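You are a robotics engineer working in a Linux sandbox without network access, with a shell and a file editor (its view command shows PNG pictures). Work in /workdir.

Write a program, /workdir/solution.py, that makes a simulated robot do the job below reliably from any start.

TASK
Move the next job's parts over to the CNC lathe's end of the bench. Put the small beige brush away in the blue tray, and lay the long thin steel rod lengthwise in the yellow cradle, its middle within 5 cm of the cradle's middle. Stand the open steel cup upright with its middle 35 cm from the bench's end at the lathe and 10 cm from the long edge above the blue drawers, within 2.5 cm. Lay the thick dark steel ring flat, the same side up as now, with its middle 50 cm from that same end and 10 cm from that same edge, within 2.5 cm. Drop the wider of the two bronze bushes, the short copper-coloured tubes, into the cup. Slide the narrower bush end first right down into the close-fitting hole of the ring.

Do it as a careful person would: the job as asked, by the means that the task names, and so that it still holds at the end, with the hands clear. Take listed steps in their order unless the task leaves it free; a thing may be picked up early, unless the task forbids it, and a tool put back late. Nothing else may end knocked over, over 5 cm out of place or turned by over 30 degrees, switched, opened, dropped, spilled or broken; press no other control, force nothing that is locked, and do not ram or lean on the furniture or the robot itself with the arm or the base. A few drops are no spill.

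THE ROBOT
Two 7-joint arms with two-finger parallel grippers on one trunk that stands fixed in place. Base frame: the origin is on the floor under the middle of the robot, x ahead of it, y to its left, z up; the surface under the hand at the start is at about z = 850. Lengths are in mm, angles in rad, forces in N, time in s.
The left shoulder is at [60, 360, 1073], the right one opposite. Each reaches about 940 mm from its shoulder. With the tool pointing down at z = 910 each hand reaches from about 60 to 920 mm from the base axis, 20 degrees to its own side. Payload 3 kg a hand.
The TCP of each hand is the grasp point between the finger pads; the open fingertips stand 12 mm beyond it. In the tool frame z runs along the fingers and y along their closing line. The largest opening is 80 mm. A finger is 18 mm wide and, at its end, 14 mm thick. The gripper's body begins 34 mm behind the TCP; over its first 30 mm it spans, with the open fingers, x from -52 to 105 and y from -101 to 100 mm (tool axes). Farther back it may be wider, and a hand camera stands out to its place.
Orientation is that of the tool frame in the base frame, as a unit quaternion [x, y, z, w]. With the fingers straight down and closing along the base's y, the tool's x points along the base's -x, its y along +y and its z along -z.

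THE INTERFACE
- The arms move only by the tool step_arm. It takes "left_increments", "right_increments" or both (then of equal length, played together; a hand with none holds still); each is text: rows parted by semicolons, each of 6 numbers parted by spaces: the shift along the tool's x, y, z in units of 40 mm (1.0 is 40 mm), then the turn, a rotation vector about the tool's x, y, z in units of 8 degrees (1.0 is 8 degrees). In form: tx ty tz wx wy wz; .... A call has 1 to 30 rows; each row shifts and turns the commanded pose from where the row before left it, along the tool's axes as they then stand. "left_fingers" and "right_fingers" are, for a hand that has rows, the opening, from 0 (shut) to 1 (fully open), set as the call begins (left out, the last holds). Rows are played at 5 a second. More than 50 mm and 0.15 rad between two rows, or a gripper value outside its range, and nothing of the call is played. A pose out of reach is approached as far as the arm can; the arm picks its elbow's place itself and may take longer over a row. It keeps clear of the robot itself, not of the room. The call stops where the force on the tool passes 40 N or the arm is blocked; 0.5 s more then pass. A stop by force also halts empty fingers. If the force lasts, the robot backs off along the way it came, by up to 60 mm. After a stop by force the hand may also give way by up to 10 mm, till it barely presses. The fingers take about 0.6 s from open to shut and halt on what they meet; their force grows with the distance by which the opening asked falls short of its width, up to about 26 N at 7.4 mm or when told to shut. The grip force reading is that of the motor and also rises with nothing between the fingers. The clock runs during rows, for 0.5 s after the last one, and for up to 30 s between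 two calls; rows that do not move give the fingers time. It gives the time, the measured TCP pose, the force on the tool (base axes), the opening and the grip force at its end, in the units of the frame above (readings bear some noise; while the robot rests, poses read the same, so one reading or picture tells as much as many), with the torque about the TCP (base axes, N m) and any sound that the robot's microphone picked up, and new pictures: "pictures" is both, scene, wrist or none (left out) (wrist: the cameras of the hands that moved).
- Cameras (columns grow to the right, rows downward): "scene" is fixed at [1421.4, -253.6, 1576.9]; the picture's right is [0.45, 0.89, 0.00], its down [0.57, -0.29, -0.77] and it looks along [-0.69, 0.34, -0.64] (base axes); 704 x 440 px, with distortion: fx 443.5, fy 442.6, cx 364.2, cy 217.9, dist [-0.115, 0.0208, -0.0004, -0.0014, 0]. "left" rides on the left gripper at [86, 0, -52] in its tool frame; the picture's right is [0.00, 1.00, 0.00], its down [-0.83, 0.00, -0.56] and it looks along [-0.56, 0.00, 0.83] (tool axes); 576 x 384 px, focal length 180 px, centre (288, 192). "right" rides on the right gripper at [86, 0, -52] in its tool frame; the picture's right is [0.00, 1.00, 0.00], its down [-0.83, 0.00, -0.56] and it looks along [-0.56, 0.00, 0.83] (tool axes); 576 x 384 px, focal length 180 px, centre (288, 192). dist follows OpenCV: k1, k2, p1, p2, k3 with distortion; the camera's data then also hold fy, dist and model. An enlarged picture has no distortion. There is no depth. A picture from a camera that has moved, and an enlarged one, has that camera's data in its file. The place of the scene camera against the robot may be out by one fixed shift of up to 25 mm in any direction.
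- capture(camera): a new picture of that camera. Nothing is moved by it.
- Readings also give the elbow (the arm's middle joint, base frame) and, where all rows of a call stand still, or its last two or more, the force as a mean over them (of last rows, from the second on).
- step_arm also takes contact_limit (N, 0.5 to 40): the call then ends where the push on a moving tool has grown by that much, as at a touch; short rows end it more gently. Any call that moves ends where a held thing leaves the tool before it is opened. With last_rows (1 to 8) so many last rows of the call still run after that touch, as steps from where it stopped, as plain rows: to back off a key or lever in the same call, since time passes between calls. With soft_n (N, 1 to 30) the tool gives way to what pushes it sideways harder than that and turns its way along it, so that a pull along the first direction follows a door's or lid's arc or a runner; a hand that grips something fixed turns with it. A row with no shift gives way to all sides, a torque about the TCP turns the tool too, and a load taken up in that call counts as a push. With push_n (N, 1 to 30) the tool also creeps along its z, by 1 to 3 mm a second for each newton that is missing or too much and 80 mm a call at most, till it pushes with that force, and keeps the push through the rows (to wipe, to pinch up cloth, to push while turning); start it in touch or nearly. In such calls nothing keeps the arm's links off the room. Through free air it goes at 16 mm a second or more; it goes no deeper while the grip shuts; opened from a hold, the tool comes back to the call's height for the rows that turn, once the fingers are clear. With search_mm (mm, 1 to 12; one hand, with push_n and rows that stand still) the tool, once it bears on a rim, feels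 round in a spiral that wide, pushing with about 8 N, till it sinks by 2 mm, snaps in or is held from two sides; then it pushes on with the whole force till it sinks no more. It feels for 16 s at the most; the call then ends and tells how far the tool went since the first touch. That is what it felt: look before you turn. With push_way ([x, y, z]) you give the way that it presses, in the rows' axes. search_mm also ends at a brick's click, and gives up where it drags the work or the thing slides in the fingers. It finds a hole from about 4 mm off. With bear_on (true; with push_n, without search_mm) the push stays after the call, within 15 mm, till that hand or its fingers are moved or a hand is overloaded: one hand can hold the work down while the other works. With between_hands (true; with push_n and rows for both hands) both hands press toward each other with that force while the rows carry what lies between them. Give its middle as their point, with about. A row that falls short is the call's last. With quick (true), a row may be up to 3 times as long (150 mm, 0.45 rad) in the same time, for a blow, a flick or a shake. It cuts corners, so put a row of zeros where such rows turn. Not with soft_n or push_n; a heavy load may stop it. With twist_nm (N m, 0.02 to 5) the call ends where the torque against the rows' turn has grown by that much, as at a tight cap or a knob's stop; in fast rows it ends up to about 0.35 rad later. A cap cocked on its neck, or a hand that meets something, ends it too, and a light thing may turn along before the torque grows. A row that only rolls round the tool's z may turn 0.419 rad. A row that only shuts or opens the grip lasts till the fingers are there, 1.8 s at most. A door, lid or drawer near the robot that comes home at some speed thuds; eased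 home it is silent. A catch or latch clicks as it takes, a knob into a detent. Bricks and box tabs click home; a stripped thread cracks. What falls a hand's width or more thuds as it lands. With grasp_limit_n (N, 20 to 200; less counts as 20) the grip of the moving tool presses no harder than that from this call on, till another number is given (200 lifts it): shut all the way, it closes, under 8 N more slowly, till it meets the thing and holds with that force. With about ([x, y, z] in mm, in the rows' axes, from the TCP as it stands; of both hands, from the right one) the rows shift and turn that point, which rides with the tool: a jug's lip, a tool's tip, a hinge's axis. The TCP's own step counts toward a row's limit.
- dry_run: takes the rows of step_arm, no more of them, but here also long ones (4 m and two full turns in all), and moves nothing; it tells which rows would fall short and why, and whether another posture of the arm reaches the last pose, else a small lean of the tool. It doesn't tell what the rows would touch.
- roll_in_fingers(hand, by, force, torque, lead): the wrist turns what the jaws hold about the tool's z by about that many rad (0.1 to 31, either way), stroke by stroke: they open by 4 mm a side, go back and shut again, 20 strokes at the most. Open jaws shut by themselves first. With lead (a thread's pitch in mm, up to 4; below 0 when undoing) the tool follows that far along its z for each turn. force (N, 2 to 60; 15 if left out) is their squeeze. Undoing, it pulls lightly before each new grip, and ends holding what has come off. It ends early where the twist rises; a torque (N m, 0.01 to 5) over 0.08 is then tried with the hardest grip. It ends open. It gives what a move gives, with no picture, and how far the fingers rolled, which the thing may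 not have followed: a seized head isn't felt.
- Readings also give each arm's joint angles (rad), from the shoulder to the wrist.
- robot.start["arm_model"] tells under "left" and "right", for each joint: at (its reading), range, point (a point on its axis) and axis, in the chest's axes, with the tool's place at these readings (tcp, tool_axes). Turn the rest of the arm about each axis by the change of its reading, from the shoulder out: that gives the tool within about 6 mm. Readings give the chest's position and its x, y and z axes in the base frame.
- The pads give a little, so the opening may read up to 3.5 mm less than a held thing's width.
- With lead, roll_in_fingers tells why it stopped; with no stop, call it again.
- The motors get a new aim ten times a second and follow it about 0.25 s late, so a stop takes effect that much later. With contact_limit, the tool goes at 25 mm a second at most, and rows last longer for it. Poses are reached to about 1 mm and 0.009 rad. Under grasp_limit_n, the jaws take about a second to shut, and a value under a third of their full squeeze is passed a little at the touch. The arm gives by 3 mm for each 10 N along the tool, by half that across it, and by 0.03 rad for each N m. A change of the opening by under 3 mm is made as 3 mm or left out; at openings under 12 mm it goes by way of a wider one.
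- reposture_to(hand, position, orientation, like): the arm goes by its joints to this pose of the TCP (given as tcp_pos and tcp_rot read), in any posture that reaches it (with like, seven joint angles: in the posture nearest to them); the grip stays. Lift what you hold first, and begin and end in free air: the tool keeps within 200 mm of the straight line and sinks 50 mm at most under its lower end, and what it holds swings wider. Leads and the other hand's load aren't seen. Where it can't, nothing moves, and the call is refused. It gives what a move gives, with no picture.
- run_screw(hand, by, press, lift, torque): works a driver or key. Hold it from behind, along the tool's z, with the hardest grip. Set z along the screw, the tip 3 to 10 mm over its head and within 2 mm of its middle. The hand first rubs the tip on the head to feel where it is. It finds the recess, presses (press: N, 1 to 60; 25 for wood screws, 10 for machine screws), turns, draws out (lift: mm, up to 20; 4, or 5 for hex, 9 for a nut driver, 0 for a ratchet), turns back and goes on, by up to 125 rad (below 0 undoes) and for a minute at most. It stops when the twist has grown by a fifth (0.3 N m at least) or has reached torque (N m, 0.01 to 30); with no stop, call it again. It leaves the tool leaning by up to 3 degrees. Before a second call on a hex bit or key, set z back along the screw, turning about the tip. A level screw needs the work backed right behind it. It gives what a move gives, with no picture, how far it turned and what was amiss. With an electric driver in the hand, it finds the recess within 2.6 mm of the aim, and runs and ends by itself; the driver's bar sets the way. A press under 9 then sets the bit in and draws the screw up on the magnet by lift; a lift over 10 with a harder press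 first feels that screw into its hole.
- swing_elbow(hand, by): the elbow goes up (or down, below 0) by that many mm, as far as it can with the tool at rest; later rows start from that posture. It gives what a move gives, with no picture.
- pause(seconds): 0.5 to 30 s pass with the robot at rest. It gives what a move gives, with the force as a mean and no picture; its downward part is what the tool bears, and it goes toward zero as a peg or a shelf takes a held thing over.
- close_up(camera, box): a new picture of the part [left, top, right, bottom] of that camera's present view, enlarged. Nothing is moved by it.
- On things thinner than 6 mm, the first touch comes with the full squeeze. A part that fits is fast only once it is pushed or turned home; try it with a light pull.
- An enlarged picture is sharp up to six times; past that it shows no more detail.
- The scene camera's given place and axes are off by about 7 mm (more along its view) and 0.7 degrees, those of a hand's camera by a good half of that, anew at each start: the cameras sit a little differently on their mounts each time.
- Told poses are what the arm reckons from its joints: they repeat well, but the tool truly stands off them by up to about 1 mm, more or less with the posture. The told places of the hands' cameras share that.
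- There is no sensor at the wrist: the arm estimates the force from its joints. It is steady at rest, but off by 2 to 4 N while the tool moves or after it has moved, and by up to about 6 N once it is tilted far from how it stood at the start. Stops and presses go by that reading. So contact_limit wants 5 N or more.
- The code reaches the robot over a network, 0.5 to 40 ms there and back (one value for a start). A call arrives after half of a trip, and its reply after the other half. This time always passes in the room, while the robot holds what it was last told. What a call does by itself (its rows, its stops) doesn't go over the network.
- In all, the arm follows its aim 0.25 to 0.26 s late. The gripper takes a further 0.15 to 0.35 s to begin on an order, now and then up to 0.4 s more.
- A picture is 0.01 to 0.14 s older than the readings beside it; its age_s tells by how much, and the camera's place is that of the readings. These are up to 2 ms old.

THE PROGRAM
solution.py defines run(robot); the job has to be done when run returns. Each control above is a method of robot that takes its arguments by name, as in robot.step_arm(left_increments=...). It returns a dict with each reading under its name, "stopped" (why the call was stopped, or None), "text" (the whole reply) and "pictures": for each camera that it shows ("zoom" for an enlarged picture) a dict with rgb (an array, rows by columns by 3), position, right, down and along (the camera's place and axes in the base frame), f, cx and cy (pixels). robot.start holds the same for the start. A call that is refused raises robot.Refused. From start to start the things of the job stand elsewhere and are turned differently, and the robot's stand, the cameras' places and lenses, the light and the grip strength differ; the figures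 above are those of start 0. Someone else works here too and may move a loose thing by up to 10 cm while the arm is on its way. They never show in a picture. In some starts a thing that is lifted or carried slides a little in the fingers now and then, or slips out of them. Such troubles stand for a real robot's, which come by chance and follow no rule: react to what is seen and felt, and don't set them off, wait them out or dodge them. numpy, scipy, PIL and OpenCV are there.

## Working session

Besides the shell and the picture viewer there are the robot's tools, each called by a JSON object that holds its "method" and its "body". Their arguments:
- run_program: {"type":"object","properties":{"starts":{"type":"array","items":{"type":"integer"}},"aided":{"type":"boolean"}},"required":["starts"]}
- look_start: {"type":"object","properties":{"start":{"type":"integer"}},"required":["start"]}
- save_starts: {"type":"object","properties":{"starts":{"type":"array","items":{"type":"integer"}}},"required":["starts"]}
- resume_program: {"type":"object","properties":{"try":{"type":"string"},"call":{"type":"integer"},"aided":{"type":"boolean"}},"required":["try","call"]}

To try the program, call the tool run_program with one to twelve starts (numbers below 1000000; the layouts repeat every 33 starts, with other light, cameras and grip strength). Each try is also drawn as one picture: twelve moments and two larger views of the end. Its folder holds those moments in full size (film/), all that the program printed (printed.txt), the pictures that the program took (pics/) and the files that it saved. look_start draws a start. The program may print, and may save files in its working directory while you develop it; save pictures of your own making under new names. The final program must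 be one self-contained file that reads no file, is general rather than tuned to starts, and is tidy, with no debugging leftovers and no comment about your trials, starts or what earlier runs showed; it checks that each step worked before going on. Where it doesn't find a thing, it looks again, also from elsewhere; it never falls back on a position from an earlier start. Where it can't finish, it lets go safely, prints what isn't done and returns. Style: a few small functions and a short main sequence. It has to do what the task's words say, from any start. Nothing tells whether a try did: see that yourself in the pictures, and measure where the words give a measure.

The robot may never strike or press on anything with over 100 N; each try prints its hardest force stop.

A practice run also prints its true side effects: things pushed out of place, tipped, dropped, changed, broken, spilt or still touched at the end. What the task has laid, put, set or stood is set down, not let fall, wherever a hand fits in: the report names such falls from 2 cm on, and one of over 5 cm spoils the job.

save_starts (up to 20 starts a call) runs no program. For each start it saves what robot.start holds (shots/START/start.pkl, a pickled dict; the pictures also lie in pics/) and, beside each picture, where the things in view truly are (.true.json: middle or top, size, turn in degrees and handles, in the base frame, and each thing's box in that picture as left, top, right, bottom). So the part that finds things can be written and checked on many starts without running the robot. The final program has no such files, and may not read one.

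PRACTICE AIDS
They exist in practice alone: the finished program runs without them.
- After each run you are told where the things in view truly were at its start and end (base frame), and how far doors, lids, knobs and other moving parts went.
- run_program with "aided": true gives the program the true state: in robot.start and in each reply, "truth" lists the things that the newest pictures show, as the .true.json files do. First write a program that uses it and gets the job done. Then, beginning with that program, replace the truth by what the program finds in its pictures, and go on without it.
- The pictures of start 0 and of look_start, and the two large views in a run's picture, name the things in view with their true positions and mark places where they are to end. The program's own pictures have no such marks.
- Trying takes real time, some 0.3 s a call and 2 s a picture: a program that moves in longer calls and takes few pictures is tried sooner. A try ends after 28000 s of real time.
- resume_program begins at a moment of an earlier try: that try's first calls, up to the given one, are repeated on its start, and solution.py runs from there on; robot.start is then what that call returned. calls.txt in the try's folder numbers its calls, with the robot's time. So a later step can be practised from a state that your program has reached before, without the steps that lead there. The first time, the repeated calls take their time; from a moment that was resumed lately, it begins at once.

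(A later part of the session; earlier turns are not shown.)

{"method": "run_program", "body": {"starts": [75,101,102,103,104,105,106,107,108,109,110,111], "aided": true}}

```text
start 75: the program ran to its end; ended at 477 s after 211 calls; force stops 0; side effects: none; picture: runs/022_start75/film.png
truly, at the start (base frame, mm): small hand brush middle [790.0, -200.0, 877.0], turned 0.0 degrees; bush tray top [957.0, 199.0, 854.0], turned -106.0 degrees; long drift middle [592.0, 391.0, 858.0], turned 119.0 degrees; yellow cradle seat top [790.0, -200.0, 877.0], turned -90.0 degrees; steel housing middle [565.0, -93.0, 880.0], turned 168.0 degrees; bench front strip top [645.0, 100.0, 850.0], turned -90.0 degrees; ring gauge middle [684.0, 49.0, 862.0], turned -163.0 degrees; large bronze bush middle [699.0, 214.0, 867.0], turned 97.0 degrees; small bronze bush middle [603.0, 188.0, 867.0], turned 50.0 degrees; ring gauge bore top [684.0, 49.0, 850.0], turned -163.0 degrees; work light switch middle [610.0, -607.0, 1208.0], turned to 30.0 degrees (shut -30.0, open 30.0); lathe emergency stop middle [440.0, -595.0, 1205.0], slid to 0.0 (shut 0.0, open 7.0); turret index button middle [600.0, -612.0, 1078.0], slid to -0.0 (shut 0.0, open 4.0); spindle jog button middle [500.0, -612.0, 1078.0], slid to -0.0 (shut 0.0, open 4.0); yellow cradle middle [790.0, -200.0, 881.0], turned -90.0 degrees; chuck button middle [700.0, -612.0, 1078.0], slid to -0.0 (shut 0.0, open 4.0)
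truly, at the end (base frame, mm): small hand brush middle [958.0, 180.0, 871.0], turned -11.0 degrees; bush tray top [957.0, 199.0, 854.0], turned -106.0 degrees; long drift middle [790.0, -187.0, 868.0], turned 90.0 degrees; yellow cradle seat top [790.0, -200.0, 877.0], turned -90.0 degrees; steel housing middle [621.0, -245.0, 880.0], turned 165.0 degrees; bench front strip top [645.0, 100.0, 850.0], turned -90.0 degrees; ring gauge middle [618.0, -98.0, 862.0], turned 167.0 degrees; large bronze bush middle [621.0, -245.0, 875.0], turned 85.0 degrees; small bronze bush middle [618.0, -98.0, 867.0], turned 26.0 degrees; ring gauge bore top [618.0, -98.0, 850.0], turned 167.0 degrees; lube button middle [400.0, -612.0, 1078.0], slid to -0.0 (shut 0.0, open 4.0); lathe emergency stop middle [440.0, -595.0, 1205.0], slid to 0.0 (shut 0.0, open 7.0); spindle jog button middle [500.0, -612.0, 1078.0], slid to -0.0 (shut 0.0, open 4.0); turret index button middle [600.0, -612.0, 1078.0], slid to -0.0 (shut 0.0, open 4.0); work light switch middle [610.0, -607.0, 1208.0], turned to 30.0 degrees (shut -30.0, open 30.0); chuck button middle [700.0, -612.0, 1078.0], slid to -0.0 (shut 0.0, open 4.0)
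truly, parts that move: work light switch turns from -30 (shut) to 30 (open) degrees: 30 at the start, 30 to 30 on the way, 30 at the end; lathe emergency stop slides from 0 (shut) to 7 (open) mm: 0 at the start, 0 to 0 on the way, 0 at the end; turret index button slides from 0 (shut) to 4 (open) mm: -0 at the start, -0 to -0 on the way, -0 at the end; spindle jog button slides from 0 (shut) to 4 (open) mm: -0 at the start, -0 to -0 on the way, -0 at the end; chuck button slides from 0 (shut) to 4 (open) mm: -0 at the start, -0 to -0 on the way, -0 at the end; left bench drawer slides from 0 (shut) to 400 (open) mm: 0 at the start, 0 to 0 on the way, 0 at the end; kitchen scale tare button slides from 0 (shut) to 2 (open) mm: -0 at the start, -0 to -0 on the way, -0 at the end; right bench drawer slides from 0 (shut) to 400 (open) mm: 0 at the start, 0 to 0 on the way, 0 at the end

start 101: the program ran to its end; ended at 469 s after 203 calls; force stops 0; side effects: none; picture: runs/022_start101/film.png
truly, at the start (base frame, mm): small hand brush middle [790.0, -200.0, 877.0], turned 0.0 degrees; bush tray top [944.0, 248.0, 854.0], turned 64.0 degrees; long drift middle [611.0, 341.0, 858.0], turned -176.0 degrees; yellow cradle seat top [790.0, -200.0, 877.0], turned -90.0 degrees; steel housing middle [566.0, -122.0, 880.0], turned -139.0 degrees; bench front strip top [645.0, 100.0, 850.0], turned -90.0 degrees; ring gauge middle [700.0, 40.0, 862.0], turned -90.0 degrees; large bronze bush middle [655.0, 133.0, 867.0], turned 90.0 degrees; small bronze bush middle [598.0, 291.0, 867.0], turned -95.0 degrees; ring gauge bore top [700.0, 40.0, 850.0], turned -90.0 degrees; work light switch middle [610.0, -607.0, 1208.0], turned to 30.0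 degrees (shut -30.0, open 30.0); yellow cradle middle [790.0, -200.0, 881.0], turned -90.0 degrees; turret index button middle [600.0, -612.0, 1078.0], slid to -0.0 (shut 0.0, open 4.0); chuck button middle [700.0, -612.0, 1078.0], slid to -0.0 (shut 0.0, open 4.0); speed dial middle [750.0, -607.0, 1208.0], turned to 0.0 degrees (shut -50.0, open 50.0); cycle stop button middle [800.0, -612.0, 1078.0], slid to -0.0 (shut 0.0, open 4.0)
truly, at the end (base frame, mm): small hand brush middle [943.0, 240.0, 871.0], turned -21.0 degrees; bush tray top [944.0, 248.0, 854.0], turned 64.0 degrees; long drift middle [791.0, -193.0, 868.0], turned 90.0 degrees; yellow cradle seat top [790.0, -200.0, 877.0], turned -90.0 degrees; steel housing middle [620.0, -248.0, 880.0], turned -153.0 degrees; bench front strip top [645.0, 100.0, 850.0], turned -90.0 degrees; ring gauge middle [614.0, -101.0, 862.0], turned -89.0 degrees; large bronze bush middle [620.0, -249.0, 875.0], turned 60.0 degrees; small bronze bush middle [614.0, -101.0, 867.0], turned -141.0 degrees; ring gauge bore top [614.0, -101.0, 850.0], turned -89.0 degrees; lube button middle [400.0, -612.0, 1078.0], slid to -0.0 (shut 0.0, open 4.0); spindle jog button middle [500.0, -612.0, 1078.0], slid to -0.0 (shut 0.0, open 4.0); turret index button middle [600.0, -612.0, 1078.0], slid to -0.0 (shut 0.0, open 4.0); work light switch middle [610.0, -607.0, 1208.0], turned to 30.0 degrees (shut -30.0, open 30.0); chuck button middle [700.0, -612.0, 1078.0], slid to -0.0 (shut 0.0, open 4.0)
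truly, parts that move: work light switch turns from -30 (shut) to 30 (open) degrees: 30 at the start, 30 to 30 on the way, 30 at the end; turret index button slides from 0 (shut) to 4 (open) mm: -0 at the start, -0 to -0 on the way, -0 at the end; chuck button slides from 0 (shut) to 4 (open) mm: -0 at the start, -0 to -0 on the way, -0 at the end; speed dial turns from -50 (shut) to 50 (open) degrees: 0 at the start, 0 to 0 on the way, 0 at the end; cycle stop button slides from 0 (shut) to 4 (open) mm: -0 at the start, -0 to -0 on the way, -0 at the end; left bench drawer slides from 0 (shut) to 400 (open) mm: 0 at the start, 0 to 0 on the way, 0 at the end; kitchen scale tare button slides from 0 (shut) to 2 (open) mm: -0 at the start, -0 to -0 on the way, -0 at the end; right bench drawer slides from 0 (shut) to 400 (open) mm: 0 at the start, 0 to 0 on the way, 0 at the end

start 102: the program ran to its end; ended at 507 s after 231 calls; force stops 0; side effects: none; picture: runs/022_start102/film.png
truly, at the start (base frame, mm): small hand brush middle [840.0, -200.0, 877.0], turned 0.0 degrees; bush tray top [972.0, 321.0, 854.0], turned 52.0 degrees; long drift middle [785.0, 338.0, 858.0], turned -102.0 degrees; yellow cradle seat top [840.0, -200.0, 877.0], turned -90.0 degrees; steel housing middle [639.0, -35.0, 880.0], turned -170.0 degrees; bench front strip top [695.0, 100.0, 850.0], turned -90.0 degrees; ring gauge middle [738.0, 27.0, 862.0], turned 6.0 degrees; large bronze bush middle [680.0, 313.0, 867.0], turned -42.0 degrees; small bronze bush middle [615.0, 220.0, 867.0], turned -91.0 degrees; ring gauge bore top [738.0, 27.0, 850.0], turned 6.0 degrees; yellow cradle middle [840.0, -200.0, 881.0], turned -90.0 degrees
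truly, at the end (base frame, mm): small hand brush middle [962.0, 307.0, 871.0], turned 16.0 degrees; bush tray top [972.0, 321.0, 854.0], turned 52.0 degrees; long drift middle [840.0, -208.0, 868.0], turned -90.0 degrees; yellow cradle seat top [840.0, -200.0, 877.0], turned -90.0 degrees; steel housing middle [666.0, -251.0, 880.0], turned 176.0 degrees; bench front strip top [695.0, 100.0, 850.0], turned -90.0 degrees; ring gauge middle [668.0, -96.0, 862.0], turned 6.0 degrees; large bronze bush middle [669.0, -252.0, 875.0], turned -89.0 degrees; small bronze bush middle [668.0, -96.0, 867.0], turned -102.0 degrees; ring gauge bore top [668.0, -96.0, 850.0], turned 6.0 degrees; lube button middle [450.0, -612.0, 1078.0], slid to -0.0 (shut 0.0, open 4.0); lathe emergency stop middle [490.0, -595.0, 1205.0], slid to 0.0 (shut 0.0, open 7.0); spindle jog button middle [550.0, -612.0, 1078.0], slid to -0.0 (shut 0.0, open 4.0); turret index button middle [650.0, -612.0, 1078.0], slid to -0.0 (shut 0.0, open 4.0); work light switch middle [660.0, -607.0, 1208.0], turned to 30.0 degrees (shut -30.0, open 30.0)
truly, parts that move: lube button slides from 0 (shut) to 4 (open) mm: -0 at the start, -0 to -0 on the way, -0 at the end; lathe emergency stop slides from 0 (shut) to 7 (open) mm: 0 at the start, 0 to 0 on the way, 0 at the end; spindle jog button slides from 0 (shut) to 4 (open) mm: -0 at the start, -0 to -0 on the way, -0 at the end; turret index button slides from 0 (shut) to 4 (open) mm: -0 at the start, -0 to -0 on the way, -0 at the end; work light switch turns from -30 (shut) to 30 (open) degrees: 30 at the start, 30 to 30 on the way, 30 at the end; left bench drawer slides from 0 (shut) to 400 (open) mm: 0 at the start, 0 to 0 on the way, 0 at the end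; kitchen scale tare button slides from 0 (shut) to 2 (open) mm: -0 at the start, -0 to -0 on the way, -0 at the end; right bench drawer slides from 0 (shut) to 400 (open) mm: 0 at the start, 0 to 0 on the way, 0 at the end

start 103: the program ran to its end; ended at 462 s after 202 calls; force stops 0; side effects: none; picture: runs/022_start103/film.png
truly, at the start (base frame, mm): small hand brush middle [790.0, -200.0, 877.0], turned 0.0 degrees; bush tray top [811.0, 349.0, 854.0], turned -94.0 degrees; long drift middle [604.0, 326.0, 858.0], turned -31.0 degrees; yellow cradle seat top [790.0, -200.0, 877.0], turned -90.0 degrees; steel housing middle [637.0, -136.0, 880.0], turned 126.0 degrees; bench front strip top [645.0, 100.0, 850.0], turned -90.0 degrees; ring gauge middle [765.0, 52.0, 862.0], turned -100.0 degrees; large bronze bush middle [617.0, 69.0, 867.0], turned -134.0 degrees; small bronze bush middle [573.0, 137.0, 867.0], turned 46.0 degrees; ring gauge bore top [765.0, 52.0, 850.0], turned -100.0 degrees; work light switch middle [610.0, -607.0, 1208.0], turned to 30.0 degrees (shut -30.0, open 30.0); turret index button middle [600.0, -612.0, 1078.0], slid to -0.0 (shut 0.0, open 4.0); chuck button middle [700.0, -612.0, 1078.0], slid to -0.0 (shut 0.0, open 4.0); lathe emergency stop middle [440.0, -595.0, 1205.0], slid to 0.0 (shut 0.0, open 7.0); spindle jog button middle [500.0, -612.0, 1078.0], slid to -0.0 (shut 0.0, open 4.0); cycle stop button middle [800.0, -612.0, 1078.0], slid to -0.0 (shut 0.0, open 4.0)
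truly, at the end (base frame, mm): small hand brush middle [812.0, 348.0, 871.0], turned -94.0 degrees; bush tray top [811.0, 349.0, 854.0], turned -94.0 degrees; long drift middle [789.0, -192.0, 868.0], turned 90.0 degrees; yellow cradle seat top [790.0, -200.0, 877.0], turned -90.0 degrees; steel housing middle [622.0, -247.0, 880.0], turned 125.0 degrees; bench front strip top [645.0, 100.0, 850.0], turned -90.0 degrees; ring gauge middle [620.0, -92.0, 862.0], turned -115.0 degrees; large bronze bush middle [623.0, -247.0, 875.0], turned 166.0 degrees; small bronze bush middle [620.0, -92.0, 867.0], turned 30.0 degrees; ring gauge bore top [620.0, -92.0, 850.0], turned -115.0 degrees; lube button middle [400.0, -612.0, 1078.0], slid to -0.0 (shut 0.0, open 4.0); lathe emergency stop middle [440.0, -595.0, 1205.0], slid to 0.0 (shut 0.0, open 7.0); spindle jog button middle [500.0, -612.0, 1078.0], slid to -0.0 (shut 0.0, open 4.0); turret index button middle [600.0, -612.0, 1078.0], slid to -0.0 (shut 0.0, open 4.0); work light switch middle [610.0, -607.0, 1208.0], turned to 30.0 degrees (shut -30.0, open 30.0); chuck button middle [700.0, -612.0, 1078.0], slid to -0.0 (shut 0.0, open 4.0)
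truly, parts that move: work light switch turns from -30 (shut) to 30 (open) degrees: 30 at the start, 30 to 30 on the way, 30 at the end; turret index button slides from 0 (shut) to 4 (open) mm: -0 at the start, -0 to -0 on the way, -0 at the end; chuck button slides from 0 (shut) to 4 (open) mm: -0 at the start, -0 to -0 on the way, -0 at the end; lathe emergency stop slides from 0 (shut) to 7 (open) mm: 0 at the start, 0 to 0 on the way, 0 at the end; spindle jog button slides from 0 (shut) to 4 (open) mm: -0 at the start, -0 to -0 on the way, -0 at the end; cycle stop button slides from 0 (shut) to 4 (open) mm: -0 at the start, -0 to -0 on the way, -0 at the end; lube button slides from 0 (shut) to 4 (open) mm: -0 at the start, -0 to -0 on the way, -0 at the end; kitchen scale tare button slides from 0 (shut) to 2 (open) mm: -0 at the start, -0 to -0 on the way, -0 at the end

start 104: the program ran to its end; ended at 556 s after 259 calls; force stops 0; side effects: none; picture: runs/022_start104/film.png
truly, at the start (base frame, mm): small hand brush middle [790.0, -250.0, 877.0], turned 0.0 degrees; bush tray top [859.0, 78.0, 854.0], turned -83.0 degrees; long drift middle [768.0, 446.0, 858.0], turned 12.0 degrees; yellow cradle seat top [790.0, -250.0, 877.0], turned -90.0 degrees; steel housing middle [625.0, -221.0, 880.0], turned -4.0 degrees; bench front strip top [645.0, 50.0, 850.0], turned -90.0 degrees; ring gauge middle [700.0, -10.0, 862.0], turned -90.0 degrees; large bronze bush middle [718.0, 281.0, 867.0], turned 139.0 degrees; small bronze bush middle [645.0, 194.0, 867.0], turned 168.0 degrees; ring gauge bore top [700.0, -10.0, 850.0], turned -90.0 degrees; yellow cradle middle [790.0, -250.0, 881.0], turned -90.0 degrees; blue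 bush tray middle [859.0, 78.0, 865.0], turned -83.0 degrees; left bench drawer middle [697.0, 367.0, 734.0], slid to 0.0 (shut 0.0, open 400.0)
truly, at the end (base frame, mm): small hand brush middle [858.0, 86.0, 871.0], turned -47.0 degrees; bush tray top [859.0, 78.0, 854.0], turned -83.0 degrees; long drift middle [789.0, -240.0, 868.0], turned 90.0 degrees; yellow cradle seat top [790.0, -250.0, 877.0], turned -90.0 degrees; steel housing middle [622.0, -298.0, 880.0], turned 1.0 degrees; bench front strip top [645.0, 50.0, 850.0], turned -90.0 degrees; ring gauge middle [617.0, -151.0, 862.0], turned -106.0 degrees; large bronze bush middle [622.0, -300.0, 875.0], turned 80.0 degrees; small bronze bush middle [617.0, -151.0, 867.0], turned 135.0 degrees; ring gauge bore top [617.0, -151.0, 850.0], turned -106.0 degrees; lathe emergency stop middle [440.0, -645.0, 1205.0], slid to 0.0 (shut 0.0, open 7.0); lube button middle [400.0, -662.0, 1078.0], slid to -0.0 (shut 0.0, open 4.0); spindle jog button middle [500.0, -662.0, 1078.0], slid to -0.0 (shut 0.0, open 4.0); turret index button middle [600.0, -662.0, 1078.0], slid to -0.0 (shut 0.0, open 4.0)
truly, parts that move: left bench drawer slides from 0 (shut) to 400 (open) mm: 0 at the start, 0 to 0 on the way, 0 at the end; lathe emergency stop slides from 0 (shut) to 7 (open) mm: 0 at the start, 0 to 0 on the way, 0 at the end; lube button slides from 0 (shut) to 4 (open) mm: -0 at the start, -0 to -0 on the way, -0 at the end; spindle jog button slides from 0 (shut) to 4 (open) mm: -0 at the start, -0 to -0 on the way, -0 at the end; turret index button slides from 0 (shut) to 4 (open) mm: -0 at the start, -0 to -0 on the way, -0 at the end; kitchen scale tare button slides from 0 (shut) to 2 (open) mm: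 -0 at the start, -0 to -0 on the way, -0 at the end; right bench drawer slides from 0 (shut) to 400 (open) mm: 0 at the start, 0 to 0 on the way, 0 at the end; chuck button slides from 0 (shut) to 4 (open) mm: -0 at the start, -0 to -0 on the way, -0 at the end
Trying again, as the brush was lost on the way.
Trying again, as the brush was lost on the way.
Trying again, as the narrow bush was lost on the way.

start 105: the program ran to its end; ended at 458 s after 200 calls; force stops 0; side effects: none; picture: runs/022_start105/film.png
truly, at the start (base frame, mm): small hand brush middle [790.0, -150.0, 877.0], turned 0.0 degrees; bush tray top [882.0, 315.0, 854.0], turned -152.0 degrees; long drift middle [673.0, 438.0, 858.0], turned -123.0 degrees; yellow cradle seat top [790.0, -150.0, 877.0], turned -90.0 degrees; steel housing middle [565.0, 25.0, 880.0], turned 133.0 degrees; bench front strip top [645.0, 150.0, 850.0], turned -90.0 degrees; ring gauge middle [681.0, 88.0, 862.0], turned -102.0 degrees; large bronze bush middle [713.0, 216.0, 867.0], turned 95.0 degrees; small bronze bush middle [544.0, 276.0, 867.0], turned 91.0 degrees; ring gauge bore top [681.0, 88.0, 850.0], turned -102.0 degrees; lathe emergency stop middle [440.0, -545.0, 1205.0], slid to 0.0 (shut 0.0, open 7.0); spindle jog button middle [500.0, -562.0, 1078.0], slid to -0.0 (shut 0.0, open 4.0); turret index button middle [600.0, -562.0, 1078.0], slid to -0.0 (shut 0.0, open 4.0); lube button middle [400.0, -562.0, 1078.0], slid to -0.0 (shut 0.0, open 4.0); yellow cradle middle [790.0, -150.0, 881.0], turned -90.0 degrees; chuck button middle [700.0, -562.0, 1078.0], slid to -0.0 (shut 0.0, open 4.0)
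truly, at the end (base frame, mm): small hand brush middle [866.0, 307.0, 871.0], turned -8.0 degrees; bush tray top [882.0, 315.0, 854.0], turned -152.0 degrees; long drift middle [791.0, -140.0, 868.0], turned 90.0 degrees; yellow cradle seat top [790.0, -150.0, 877.0], turned -90.0 degrees; steel housing middle [620.0, -197.0, 880.0], turned 114.0 degrees; bench front strip top [645.0, 150.0, 850.0], turned -90.0 degrees; ring gauge middle [622.0, -41.0, 862.0], turned -117.0 degrees; large bronze bush middle [619.0, -197.0, 875.0], turned 65.0 degrees; small bronze bush middle [622.0, -42.0, 867.0], turned 77.0 degrees; ring gauge bore top [622.0, -41.0, 850.0], turned -117.0 degrees; lube button middle [400.0, -562.0, 1078.0], slid to -0.0 (shut 0.0, open 4.0); lathe emergency stop middle [440.0, -545.0, 1205.0], slid to 0.0 (shut 0.0, open 7.0); spindle jog button middle [500.0, -562.0, 1078.0], slid to -0.0 (shut 0.0, open 4.0); turret index button middle [600.0, -562.0, 1078.0], slid to -0.0 (shut 0.0, open 4.0); chuck button middle [700.0, -562.0, 1078.0], slid to -0.0 (shut 0.0, open 4.0)
truly, parts that move: lathe emergency stop slides from 0 (shut) to 7 (open) mm: 0 at the start, 0 to 0 on the way, 0 at the end; spindle jog button slides from 0 (shut) to 4 (open) mm: -0 at the start, -0 to -0 on the way, -0 at the end; turret index button slides from 0 (shut) to 4 (open) mm: -0 at the start, -0 to -0 on the way, -0 at the end; lube button slides from 0 (shut) to 4 (open) mm: -0 at the start, -0 to -0 on the way, -0 at the end; chuck button slides from 0 (shut) to 4 (open) mm: -0 at the start, -0 to -0 on the way, -0 at the end; kitchen scale tare button slides from 0 (shut) to 2 (open) mm: -0 at the start, -0 to -0 on the way, -0 at the end; right bench drawer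 slides from 0 (shut) to 400 (open) mm: 0 at the start, 0 to 0 on the way, 0 at the end; left bench drawer slides from 0 (shut) to 400 (open) mm: 0 at the start, 0 to 0 on the way, 0 at the end

start 106: the program ran to its end; ended at 424 s after 186 calls; force stops 0; side effects: none; picture: runs/022_start106/film.png
truly, at the start (base frame, mm): small hand brush middle [790.0, -200.0, 877.0], turned 0.0 degrees; bush tray top [927.0, 325.0, 854.0], turned 16.0 degrees; long drift middle [557.0, 264.0, 858.0], turned 87.0 degrees; yellow cradle seat top [790.0, -200.0, 877.0], turned -90.0 degrees; steel housing middle [580.0, -16.0, 880.0], turned 124.0 degrees; bench front strip top [645.0, 100.0, 850.0], turned -90.0 degrees; ring gauge middle [700.0, 40.0, 862.0], turned -90.0 degrees; large bronze bush middle [638.0, 180.0, 867.0], turned -31.0 degrees; small bronze bush middle [616.0, 75.0, 867.0], turned -146.0 degrees; ring gauge bore top [700.0, 40.0, 850.0], turned -90.0 degrees; yellow cradle middle [790.0, -200.0, 881.0], turned -90.0 degrees; speed dial middle [750.0, -607.0, 1208.0], turned to 0.0 degrees (shut -50.0, open 50.0); chuck button middle [700.0, -612.0, 1078.0], slid to -0.0 (shut 0.0, open 4.0); cycle stop button middle [800.0, -612.0, 1078.0], slid to -0.0 (shut 0.0, open 4.0)
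truly, at the end (base frame, mm): small hand brush middle [924.0, 315.0, 871.0], turned 172.0 degrees; bush tray top [927.0, 325.0, 854.0], turned 16.0 degrees; long drift middle [790.0, -194.0, 868.0], turned 90.0 degrees; yellow cradle seat top [790.0, -200.0, 877.0], turned -90.0 degrees; steel housing middle [621.0, -251.0, 880.0], turned 109.0 degrees; bench front strip top [645.0, 100.0, 850.0], turned -90.0 degrees; ring gauge middle [617.0, -104.0, 862.0], turned -85.0 degrees; large bronze bush middle [620.0, -250.0, 875.0], turned -61.0 degrees; small bronze bush middle [617.0, -104.0, 867.0], turned -160.0 degrees; ring gauge bore top [617.0, -104.0, 850.0], turned -85.0 degrees; lube button middle [400.0, -612.0, 1078.0], slid to -0.0 (shut 0.0, open 4.0); lathe emergency stop middle [440.0, -595.0, 1205.0], slid to 0.0 (shut 0.0, open 7.0); spindle jog button middle [500.0, -612.0, 1078.0], slid to -0.0 (shut 0.0, open 4.0); turret index button middle [600.0, -612.0, 1078.0], slid to -0.0 (shut 0.0, open 4.0); work light switch middle [610.0, -607.0, 1208.0], turned to 30.0 degrees (shut -30.0, open 30.0); chuck button middle [700.0, -612.0, 1078.0], slid to -0.0 (shut 0.0, open 4.0)
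truly, parts that move: speed dial turns from -50 (shut) to 50 (open) degrees: 0 at the start, 0 to 0 on the way, 0 at the end; chuck button slides from 0 (shut) to 4 (open) mm: -0 at the start, -0 to -0 on the way, -0 at the end; cycle stop button slides from 0 (shut) to 4 (open) mm: -0 at the start, -0 to -0 on the way, -0 at the end; lube button slides from 0 (shut) to 4 (open) mm: -0 at the start, -0 to -0 on the way, -0 at the end; left bench drawer slides from 0 (shut) to 400 (open) mm: 0 at the start, 0 to 0 on the way, 0 at the end; kitchen scale tare button slides from 0 (shut) to 2 (open) mm: -0 at the start, -0 to -0 on the way, -0 at the end; right bench drawer slides from 0 (shut) to 400 (open) mm: 0 at the start, 0 to 0 on the way, 0 at the end; cycle start button slides from 0 (shut) to 4 (open) mm: -0 at the start, -0 to -0 on the way, -0 at the end

start 107: the program ran to its end; ended at 500 s after 217 calls; force stops 0; side effects: none; picture: runs/022_start107/film.png
truly, at the start (base frame, mm): small hand brush middle [790.0, -200.0, 877.0], turned 0.0 degrees; bush tray top [938.0, 281.0, 854.0], turned 145.0 degrees; long drift middle [560.0, 266.0, 858.0], turned 112.0 degrees; yellow cradle seat top [790.0, -200.0, 877.0], turned -90.0 degrees; steel housing middle [577.0, -24.0, 880.0], turned -165.0 degrees; bench front strip top [645.0, 100.0, 850.0], turned -90.0 degrees; ring gauge middle [765.0, 119.0, 862.0], turned -108.0 degrees; large bronze bush middle [683.0, 330.0, 867.0], turned -131.0 degrees; small bronze bush middle [655.0, 231.0, 867.0], turned 174.0 degrees; ring gauge bore top [765.0, 119.0, 850.0], turned -108.0 degrees; yellow cradle middle [790.0, -200.0, 881.0], turned -90.0 degrees; lathe emergency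 stop middle [440.0, -595.0, 1205.0], slid to 0.0 (shut 0.0, open 7.0); spindle jog button middle [500.0, -612.0, 1078.0], slid to -0.0 (shut 0.0, open 4.0); work light switch middle [610.0, -607.0, 1208.0], turned to 30.0 degrees (shut -30.0, open 30.0)
truly, at the end (base frame, mm): small hand brush middle [931.0, 295.0, 871.0], turned 169.0 degrees; bush tray top [938.0, 281.0, 854.0], turned 145.0 degrees; long drift middle [790.0, -191.0, 868.0], turned 90.0 degrees; yellow cradle seat top [790.0, -200.0, 877.0], turned -90.0 degrees; steel housing middle [620.0, -249.0, 880.0], turned 180.0 degrees; bench front strip top [645.0, 100.0, 850.0], turned -90.0 degrees; ring gauge middle [611.0, -108.0, 862.0], turned -115.0 degrees; large bronze bush middle [619.0, -249.0, 875.0], turned -177.0 degrees; small bronze bush middle [611.0, -108.0, 867.0], turned 141.0 degrees; ring gauge bore top [611.0, -108.0, 850.0], turned -115.0 degrees; lube button middle [400.0, -612.0, 1078.0], slid to -0.0 (shut 0.0, open 4.0); lathe emergency stop middle [440.0, -595.0, 1205.0], slid to 0.0 (shut 0.0, open 7.0); spindle jog button middle [500.0, -612.0, 1078.0], slid to -0.0 (shut 0.0, open 4.0); turret index button middle [600.0, -612.0, 1078.0], slid to -0.0 (shut 0.0, open 4.0); work light switch middle [610.0, -607.0, 1208.0], turned to 30.0 degrees (shut -30.0, open 30.0); chuck button middle [700.0, -612.0, 1078.0], slid to -0.0 (shut 0.0, open 4.0)
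truly, parts that move: lathe emergency stop slides from 0 (shut) to 7 (open) mm: 0 at the start, 0 to 0 on the way, 0 at the end; spindle jog button slides from 0 (shut) to 4 (open) mm: -0 at the start, -0 to -0 on the way, -0 at the end; work light switch turns from -30 (shut) to 30 (open) degrees: 30 at the start, 30 to 30 on the way, 30 at the end; lube button slides from 0 (shut) to 4 (open) mm: -0 at the start, -0 to -0 on the way, -0 at the end; turret index button slides from 0 (shut) to 4 (open) mm: -0 at the start, -0 to -0 on the way, -0 at the end; chuck button slides from 0 (shut) to 4 (open) mm: -0 at the start, -0 to -0 on the way, -0 at the end; kitchen scale tare button slides from 0 (shut) to 2 (open) mm: -0 at the start, -0 to -0 on the way, -0 at the end; left bench drawer slides from 0 (shut) to 400 (open) mm: 0 at the start, 0 to 0 on the way, 0 at the end
Trying again, as the ring was lost on the way.
Trying again, as the narrow bush does not go in.

start 108: the program ran to its end; ended at 532 s after 228 calls; force stops 0; side effects: none; picture: runs/022_start108/film.png
truly, at the start (base frame, mm): small hand brush middle [790.0, -200.0, 877.0], turned 0.0 degrees; bush tray top [957.0, 199.0, 854.0], turned -106.0 degrees; long drift middle [592.0, 391.0, 858.0], turned 119.0 degrees; yellow cradle seat top [790.0, -200.0, 877.0], turned -90.0 degrees; steel housing middle [565.0, -93.0, 880.0], turned 168.0 degrees; bench front strip top [645.0, 100.0, 850.0], turned -90.0 degrees; ring gauge middle [684.0, 49.0, 862.0], turned -163.0 degrees; large bronze bush middle [699.0, 214.0, 867.0], turned 97.0 degrees; small bronze bush middle [603.0, 188.0, 867.0], turned 50.0 degrees; ring gauge bore top [684.0, 49.0, 850.0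], turned -163.0 degrees; work light switch middle [610.0, -607.0, 1208.0], turned to 30.0 degrees (shut -30.0, open 30.0); lathe emergency stop middle [440.0, -595.0, 1205.0], slid to 0.0 (shut 0.0, open 7.0); turret index button middle [600.0, -612.0, 1078.0], slid to -0.0 (shut 0.0, open 4.0); spindle jog button middle [500.0, -612.0, 1078.0], slid to -0.0 (shut 0.0, open 4.0); yellow cradle middle [790.0, -200.0, 881.0], turned -90.0 degrees; chuck button middle [700.0, -612.0, 1078.0], slid to -0.0 (shut 0.0, open 4.0)
truly, at the end (base frame, mm): small hand brush middle [958.0, 180.0, 871.0], turned 170.0 degrees; bush tray top [957.0, 199.0, 854.0], turned -106.0 degrees; long drift middle [790.0, -197.0, 868.0], turned 90.0 degrees; yellow cradle seat top [790.0, -200.0, 877.0], turned -90.0 degrees; steel housing middle [620.0, -249.0, 880.0], turned 153.0 degrees; bench front strip top [645.0, 100.0, 850.0], turned -90.0 degrees; ring gauge middle [614.0, -101.0, 862.0], turned -164.0 degrees; large bronze bush middle [620.0, -248.0, 875.0], turned 82.0 degrees; small bronze bush middle [614.0, -101.0, 867.0], turned 20.0 degrees; ring gauge bore top [614.0, -101.0, 850.0], turned -164.0 degrees; lube button middle [400.0, -612.0, 1078.0], slid to -0.0 (shut 0.0, open 4.0); lathe emergency stop middle [440.0, -595.0, 1205.0], slid to 0.0 (shut 0.0, open 7.0); spindle jog button middle [500.0, -612.0, 1078.0], slid to -0.0 (shut 0.0, open 4.0); turret index button middle [600.0, -612.0, 1078.0], slid to -0.0 (shut 0.0, open 4.0); work light switch middle [610.0, -607.0, 1208.0], turned to 30.0 degrees (shut -30.0, open 30.0); chuck button middle [700.0, -612.0, 1078.0], slid to -0.0 (shut 0.0, open 4.0)
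truly, parts that move: work light switch turns from -30 (shut) to 30 (open) degrees: 30 at the start, 30 to 30 on the way, 30 at the end; lathe emergency stop slides from 0 (shut) to 7 (open) mm: 0 at the start, 0 to 0 on the way, 0 at the end; turret index button slides from 0 (shut) to 4 (open) mm: -0 at the start, -0 to -0 on the way, -0 at the end; spindle jog button slides from 0 (shut) to 4 (open) mm: -0 at the start, -0 to -0 on the way, -0 at the end; chuck button slides from 0 (shut) to 4 (open) mm: -0 at the start, -0 to -0 on the way, -0 at the end; lube button slides from 0 (shut) to 4 (open) mm: -0 at the start, -0 to -0 on the way, -0 at the end; left bench drawer slides from 0 (shut) to 400 (open) mm: 0 at the start, 0 to 0 on the way, 0 at the end; kitchen scale tare button slides from 0 (shut) to 2 (open) mm: -0 at the start, -0 to -0 on the way, -0 at the end
Trying again, as the arm does not get there with the brush.

start 109: the program ran to its end; ended at 448 s after 198 calls; force stops 0; side effects: none; picture: runs/022_start109/film.png
truly, at the start (base frame, mm): small hand brush middle [790.0, -250.0, 877.0], turned 0.0 degrees; bush tray top [929.0, 226.0, 854.0], turned -157.0 degrees; long drift middle [714.0, 410.0, 858.0], turned -153.0 degrees; yellow cradle seat top [790.0, -250.0, 877.0], turned -90.0 degrees; steel housing middle [634.0, -132.0, 880.0], turned -130.0 degrees; bench front strip top [645.0, 50.0, 850.0], turned -90.0 degrees; ring gauge middle [583.0, 78.0, 862.0], turned 98.0 degrees; large bronze bush middle [635.0, 156.0, 867.0], turned 5.0 degrees; small bronze bush middle [579.0, 151.0, 867.0], turned 0.0 degrees; ring gauge bore top [583.0, 78.0, 850.0], turned 98.0 degrees; yellow cradle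 middle [790.0, -250.0, 881.0], turned -90.0 degrees; lathe emergency stop middle [440.0, -645.0, 1205.0], slid to 0.0 (shut 0.0, open 7.0); work light switch middle [610.0, -657.0, 1208.0], turned to 30.0 degrees (shut -30.0, open 30.0); spindle jog button middle [500.0, -662.0, 1078.0], slid to -0.0 (shut 0.0, open 4.0); turret index button middle [600.0, -662.0, 1078.0], slid to -0.0 (shut 0.0, open 4.0)
truly, at the end (base frame, mm): small hand brush middle [919.0, 212.0, 871.0], turned 178.0 degrees; bush tray top [929.0, 226.0, 854.0], turned -157.0 degrees; long drift middle [791.0, -258.0, 868.0], turned -90.0 degrees; yellow cradle seat top [790.0, -250.0, 877.0], turned -90.0 degrees; steel housing middle [621.0, -296.0, 880.0], turned -144.0 degrees; bench front strip top [645.0, 50.0, 850.0], turned -90.0 degrees; ring gauge middle [621.0, -141.0, 862.0], turned 68.0 degrees; large bronze bush middle [621.0, -297.0, 875.0], turned -25.0 degrees; small bronze bush middle [621.0, -141.0, 867.0], turned -28.0 degrees; ring gauge bore top [621.0, -141.0, 850.0], turned 68.0 degrees; lathe emergency stop middle [440.0, -645.0, 1205.0], slid to 0.0 (shut 0.0, open 7.0); lube button middle [400.0, -662.0, 1078.0], slid to -0.0 (shut 0.0, open 4.0); spindle jog button middle [500.0, -662.0, 1078.0], slid to -0.0 (shut 0.0, open 4.0); turret index button middle [600.0, -662.0, 1078.0], slid to -0.0 (shut 0.0, open 4.0); work light switch middle [610.0, -657.0, 1208.0], turned to 30.0 degrees (shut -30.0, open 30.0); main switch middle [440.0, -659.0, 1408.0], turned to 45.0 degrees (shut -45.0, open 45.0)
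truly, parts that move: lathe emergency stop slides from 0 (shut) to 7 (open) mm: 0 at the start, 0 to 0 on the way, 0 at the end; work light switch turns from -30 (shut) to 30 (open) degrees: 30 at the start, 30 to 30 on the way, 30 at the end; spindle jog button slides from 0 (shut) to 4 (open) mm: -0 at the start, -0 to -0 on the way, -0 at the end; turret index button slides from 0 (shut) to 4 (open) mm: -0 at the start, -0 to -0 on the way, -0 at the end; lube button slides from 0 (shut) to 4 (open) mm: -0 at the start, -0 to -0 on the way, -0 at the end; main switch turns from -45 (shut) to 45 (open) degrees: 45 at the start, 45 to 45 on the way, 45 at the end; kitchen scale tare button slides from 0 (shut) to 2 (open) mm: -0 at the start, -0 to -0 on the way, -0 at the end; left bench drawer slides from 0 (shut) to 400 (open) mm: 0 at the start, 0 to 0 on the way, 0 at the end

start 110: the program ran to its end; ended at 468 s after 201 calls; force stops 0; side effects: none; picture: runs/022_start110/film.png
truly, at the start (base frame, mm): small hand brush middle [790.0, -200.0, 877.0], turned 0.0 degrees; bush tray top [940.0, 254.0, 854.0], turned 127.0 degrees; long drift middle [709.0, 402.0, 858.0], turned -179.0 degrees; yellow cradle seat top [790.0, -200.0, 877.0], turned -90.0 degrees; steel housing middle [564.0, 167.0, 880.0], turned 93.0 degrees; bench front strip top [645.0, 100.0, 850.0], turned -90.0 degrees; ring gauge middle [584.0, -128.0, 862.0], turned 90.0 degrees; large bronze bush middle [692.0, 222.0, 867.0], turned 50.0 degrees; small bronze bush middle [636.0, 132.0, 867.0], turned -5.0 degrees; ring gauge bore top [584.0, -128.0, 850.0], turned 90.0 degrees; lathe emergency stop middle [440.0, -595.0, 1205.0], slid to 0.0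 (shut 0.0, open 7.0); work light switch middle [610.0, -607.0, 1208.0], turned to 30.0 degrees (shut -30.0, open 30.0); spindle jog button middle [500.0, -612.0, 1078.0], slid to -0.0 (shut 0.0, open 4.0); turret index button middle [600.0, -612.0, 1078.0], slid to -0.0 (shut 0.0, open 4.0); lube button middle [400.0, -612.0, 1078.0], slid to -0.0 (shut 0.0, open 4.0); main switch middle [440.0, -609.0, 1408.0], turned to 45.0 degrees (shut -45.0, open 45.0)
truly, at the end (base frame, mm): small hand brush middle [931.0, 266.0, 871.0], turned -17.0 degrees; bush tray top [940.0, 254.0, 854.0], turned 127.0 degrees; long drift middle [789.0, -203.0, 868.0], turned -90.0 degrees; yellow cradle seat top [790.0, -200.0, 877.0], turned -90.0 degrees; steel housing middle [620.0, -245.0, 880.0], turned 93.0 degrees; bench front strip top [645.0, 100.0, 850.0], turned -90.0 degrees; ring gauge middle [620.0, -90.0, 862.0], turned 104.0 degrees; large bronze bush middle [620.0, -244.0, 875.0], turned 20.0 degrees; small bronze bush middle [619.0, -90.0, 867.0], turned -20.0 degrees; ring gauge bore top [620.0, -90.0, 850.0], turned 104.0 degrees; lube button middle [400.0, -612.0, 1078.0], slid to -0.0 (shut 0.0, open 4.0); lathe emergency stop middle [440.0, -595.0, 1205.0], slid to 0.0 (shut 0.0, open 7.0); spindle jog button middle [500.0, -612.0, 1078.0], slid to -0.0 (shut 0.0, open 4.0); turret index button middle [600.0, -612.0, 1078.0], slid to -0.0 (shut 0.0, open 4.0); work light switch middle [610.0, -607.0, 1208.0], turned to 30.0 degrees (shut -30.0, open 30.0); main switch middle [440.0, -609.0, 1408.0], turned to 45.0 degrees (shut -45.0, open 45.0)
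truly, parts that move: lathe emergency stop slides from 0 (shut) to 7 (open) mm: 0 at the start, 0 to 0 on the way, 0 at the end; work light switch turns from -30 (shut) to 30 (open) degrees: 30 at the start, 30 to 30 on the way, 30 at the end; spindle jog button slides from 0 (shut) to 4 (open) mm: -0 at the start, -0 to -0 on the way, -0 at the end; turret index button slides from 0 (shut) to 4 (open) mm: -0 at the start, -0 to -0 on the way, -0 at the end; lube button slides from 0 (shut) to 4 (open) mm: -0 at the start, -0 to -0 on the way, -0 at the end; main switch turns from -45 (shut) to 45 (open) degrees: 45 at the start, 45 to 45 on the way, 45 at the end; left bench drawer slides from 0 (shut) to 400 (open) mm: 0 at the start, 0 to 0 on the way, 0 at the end; kitchen scale tare button slides from 0 (shut) to 2 (open) mm: -0 at the start, -0 to -0 on the way, -0 at the end

start 111: the program ran to its end; ended at 514 s after 226 calls; force stops 0; side effects: none; picture: runs/022_start111/film.png
truly, at the start (base frame, mm): small hand brush middle [790.0, -200.0, 877.0], turned 0.0 degrees; bush tray top [852.0, 121.0, 854.0], turned 101.0 degrees; long drift middle [761.0, 392.0, 858.0], turned 40.0 degrees; yellow cradle seat top [790.0, -200.0, 877.0], turned -90.0 degrees; steel housing middle [609.0, -104.0, 880.0], turned -171.0 degrees; bench front strip top [645.0, 100.0, 850.0], turned -90.0 degrees; ring gauge middle [700.0, 40.0, 862.0], turned -90.0 degrees; large bronze bush middle [601.0, 345.0, 867.0], turned 38.0 degrees; small bronze bush middle [550.0, 151.0, 867.0], turned 72.0 degrees; ring gauge bore top [700.0, 40.0, 850.0], turned -90.0 degrees; lathe emergency stop middle [440.0, -595.0, 1205.0], slid to 0.0 (shut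 0.0, open 7.0); work light switch middle [610.0, -607.0, 1208.0], turned to 30.0 degrees (shut -30.0, open 30.0); spindle jog button middle [500.0, -612.0, 1078.0], slid to -0.0 (shut 0.0, open 4.0); turret index button middle [600.0, -612.0, 1078.0], slid to -0.0 (shut 0.0, open 4.0); yellow cradle middle [790.0, -200.0, 881.0], turned -90.0 degrees; chuck button middle [700.0, -612.0, 1078.0], slid to -0.0 (shut 0.0, open 4.0)
truly, at the end (base frame, mm): small hand brush middle [848.0, 136.0, 871.0], turned -42.0 degrees; bush tray top [852.0, 121.0, 854.0], turned 101.0 degrees; long drift middle [790.0, -191.0, 868.0], turned 89.0 degrees; yellow cradle seat top [790.0, -200.0, 877.0], turned -90.0 degrees; steel housing middle [620.0, -249.0, 880.0], turned 173.0 degrees; bench front strip top [645.0, 100.0, 850.0], turned -90.0 degrees; ring gauge middle [612.0, -100.0, 862.0], turned -88.0 degrees; large bronze bush middle [620.0, -249.0, 875.0], turned -7.0 degrees; small bronze bush middle [613.0, -100.0, 867.0], turned 41.0 degrees; ring gauge bore top [612.0, -100.0, 850.0], turned -88.0 degrees; lube button middle [400.0, -612.0, 1078.0], slid to -0.0 (shut 0.0, open 4.0); lathe emergency stop middle [440.0, -595.0, 1205.0], slid to 0.0 (shut 0.0, open 7.0); spindle jog button middle [500.0, -612.0, 1078.0], slid to -0.0 (shut 0.0, open 4.0); turret index button middle [600.0, -612.0, 1078.0], slid to -0.0 (shut 0.0, open 4.0); work light switch middle [610.0, -607.0, 1208.0], turned to 30.0 degrees (shut -30.0, open 30.0); chuck button middle [700.0, -612.0, 1078.0], slid to -0.0 (shut 0.0, open 4.0)
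truly, parts that move: lathe emergency stop slides from 0 (shut) to 7 (open) mm: 0 at the start, 0 to 0 on the way, 0 at the end; work light switch turns from -30 (shut) to 30 (open) degrees: 30 at the start, 30 to 30 on the way, 30 at the end; spindle jog button slides from 0 (shut) to 4 (open) mm: -0 at the start, -0 to -0 on the way, -0 at the end; turret index button slides from 0 (shut) to 4 (open) mm: -0 at the start, -0 to -0 on the way, -0 at the end; chuck button slides from 0 (shut) to 4 (open) mm: -0 at the start, -0 to -0 on the way, -0 at the end; left bench drawer slides from 0 (shut) to 400 (open) mm: 0 at the start, 0 to 0 on the way, 0 at the end; kitchen scale tare button slides from 0 (shut) to 2 (open) mm: -0 at the start, -0 to -0 on the way, -0 at the end; right bench drawer slides from 0 (shut) to 400 (open) mm: 0 at the start, 0 to 0 on the way, 0 at the end
Trying again, as the narrow bush does not go in.
```

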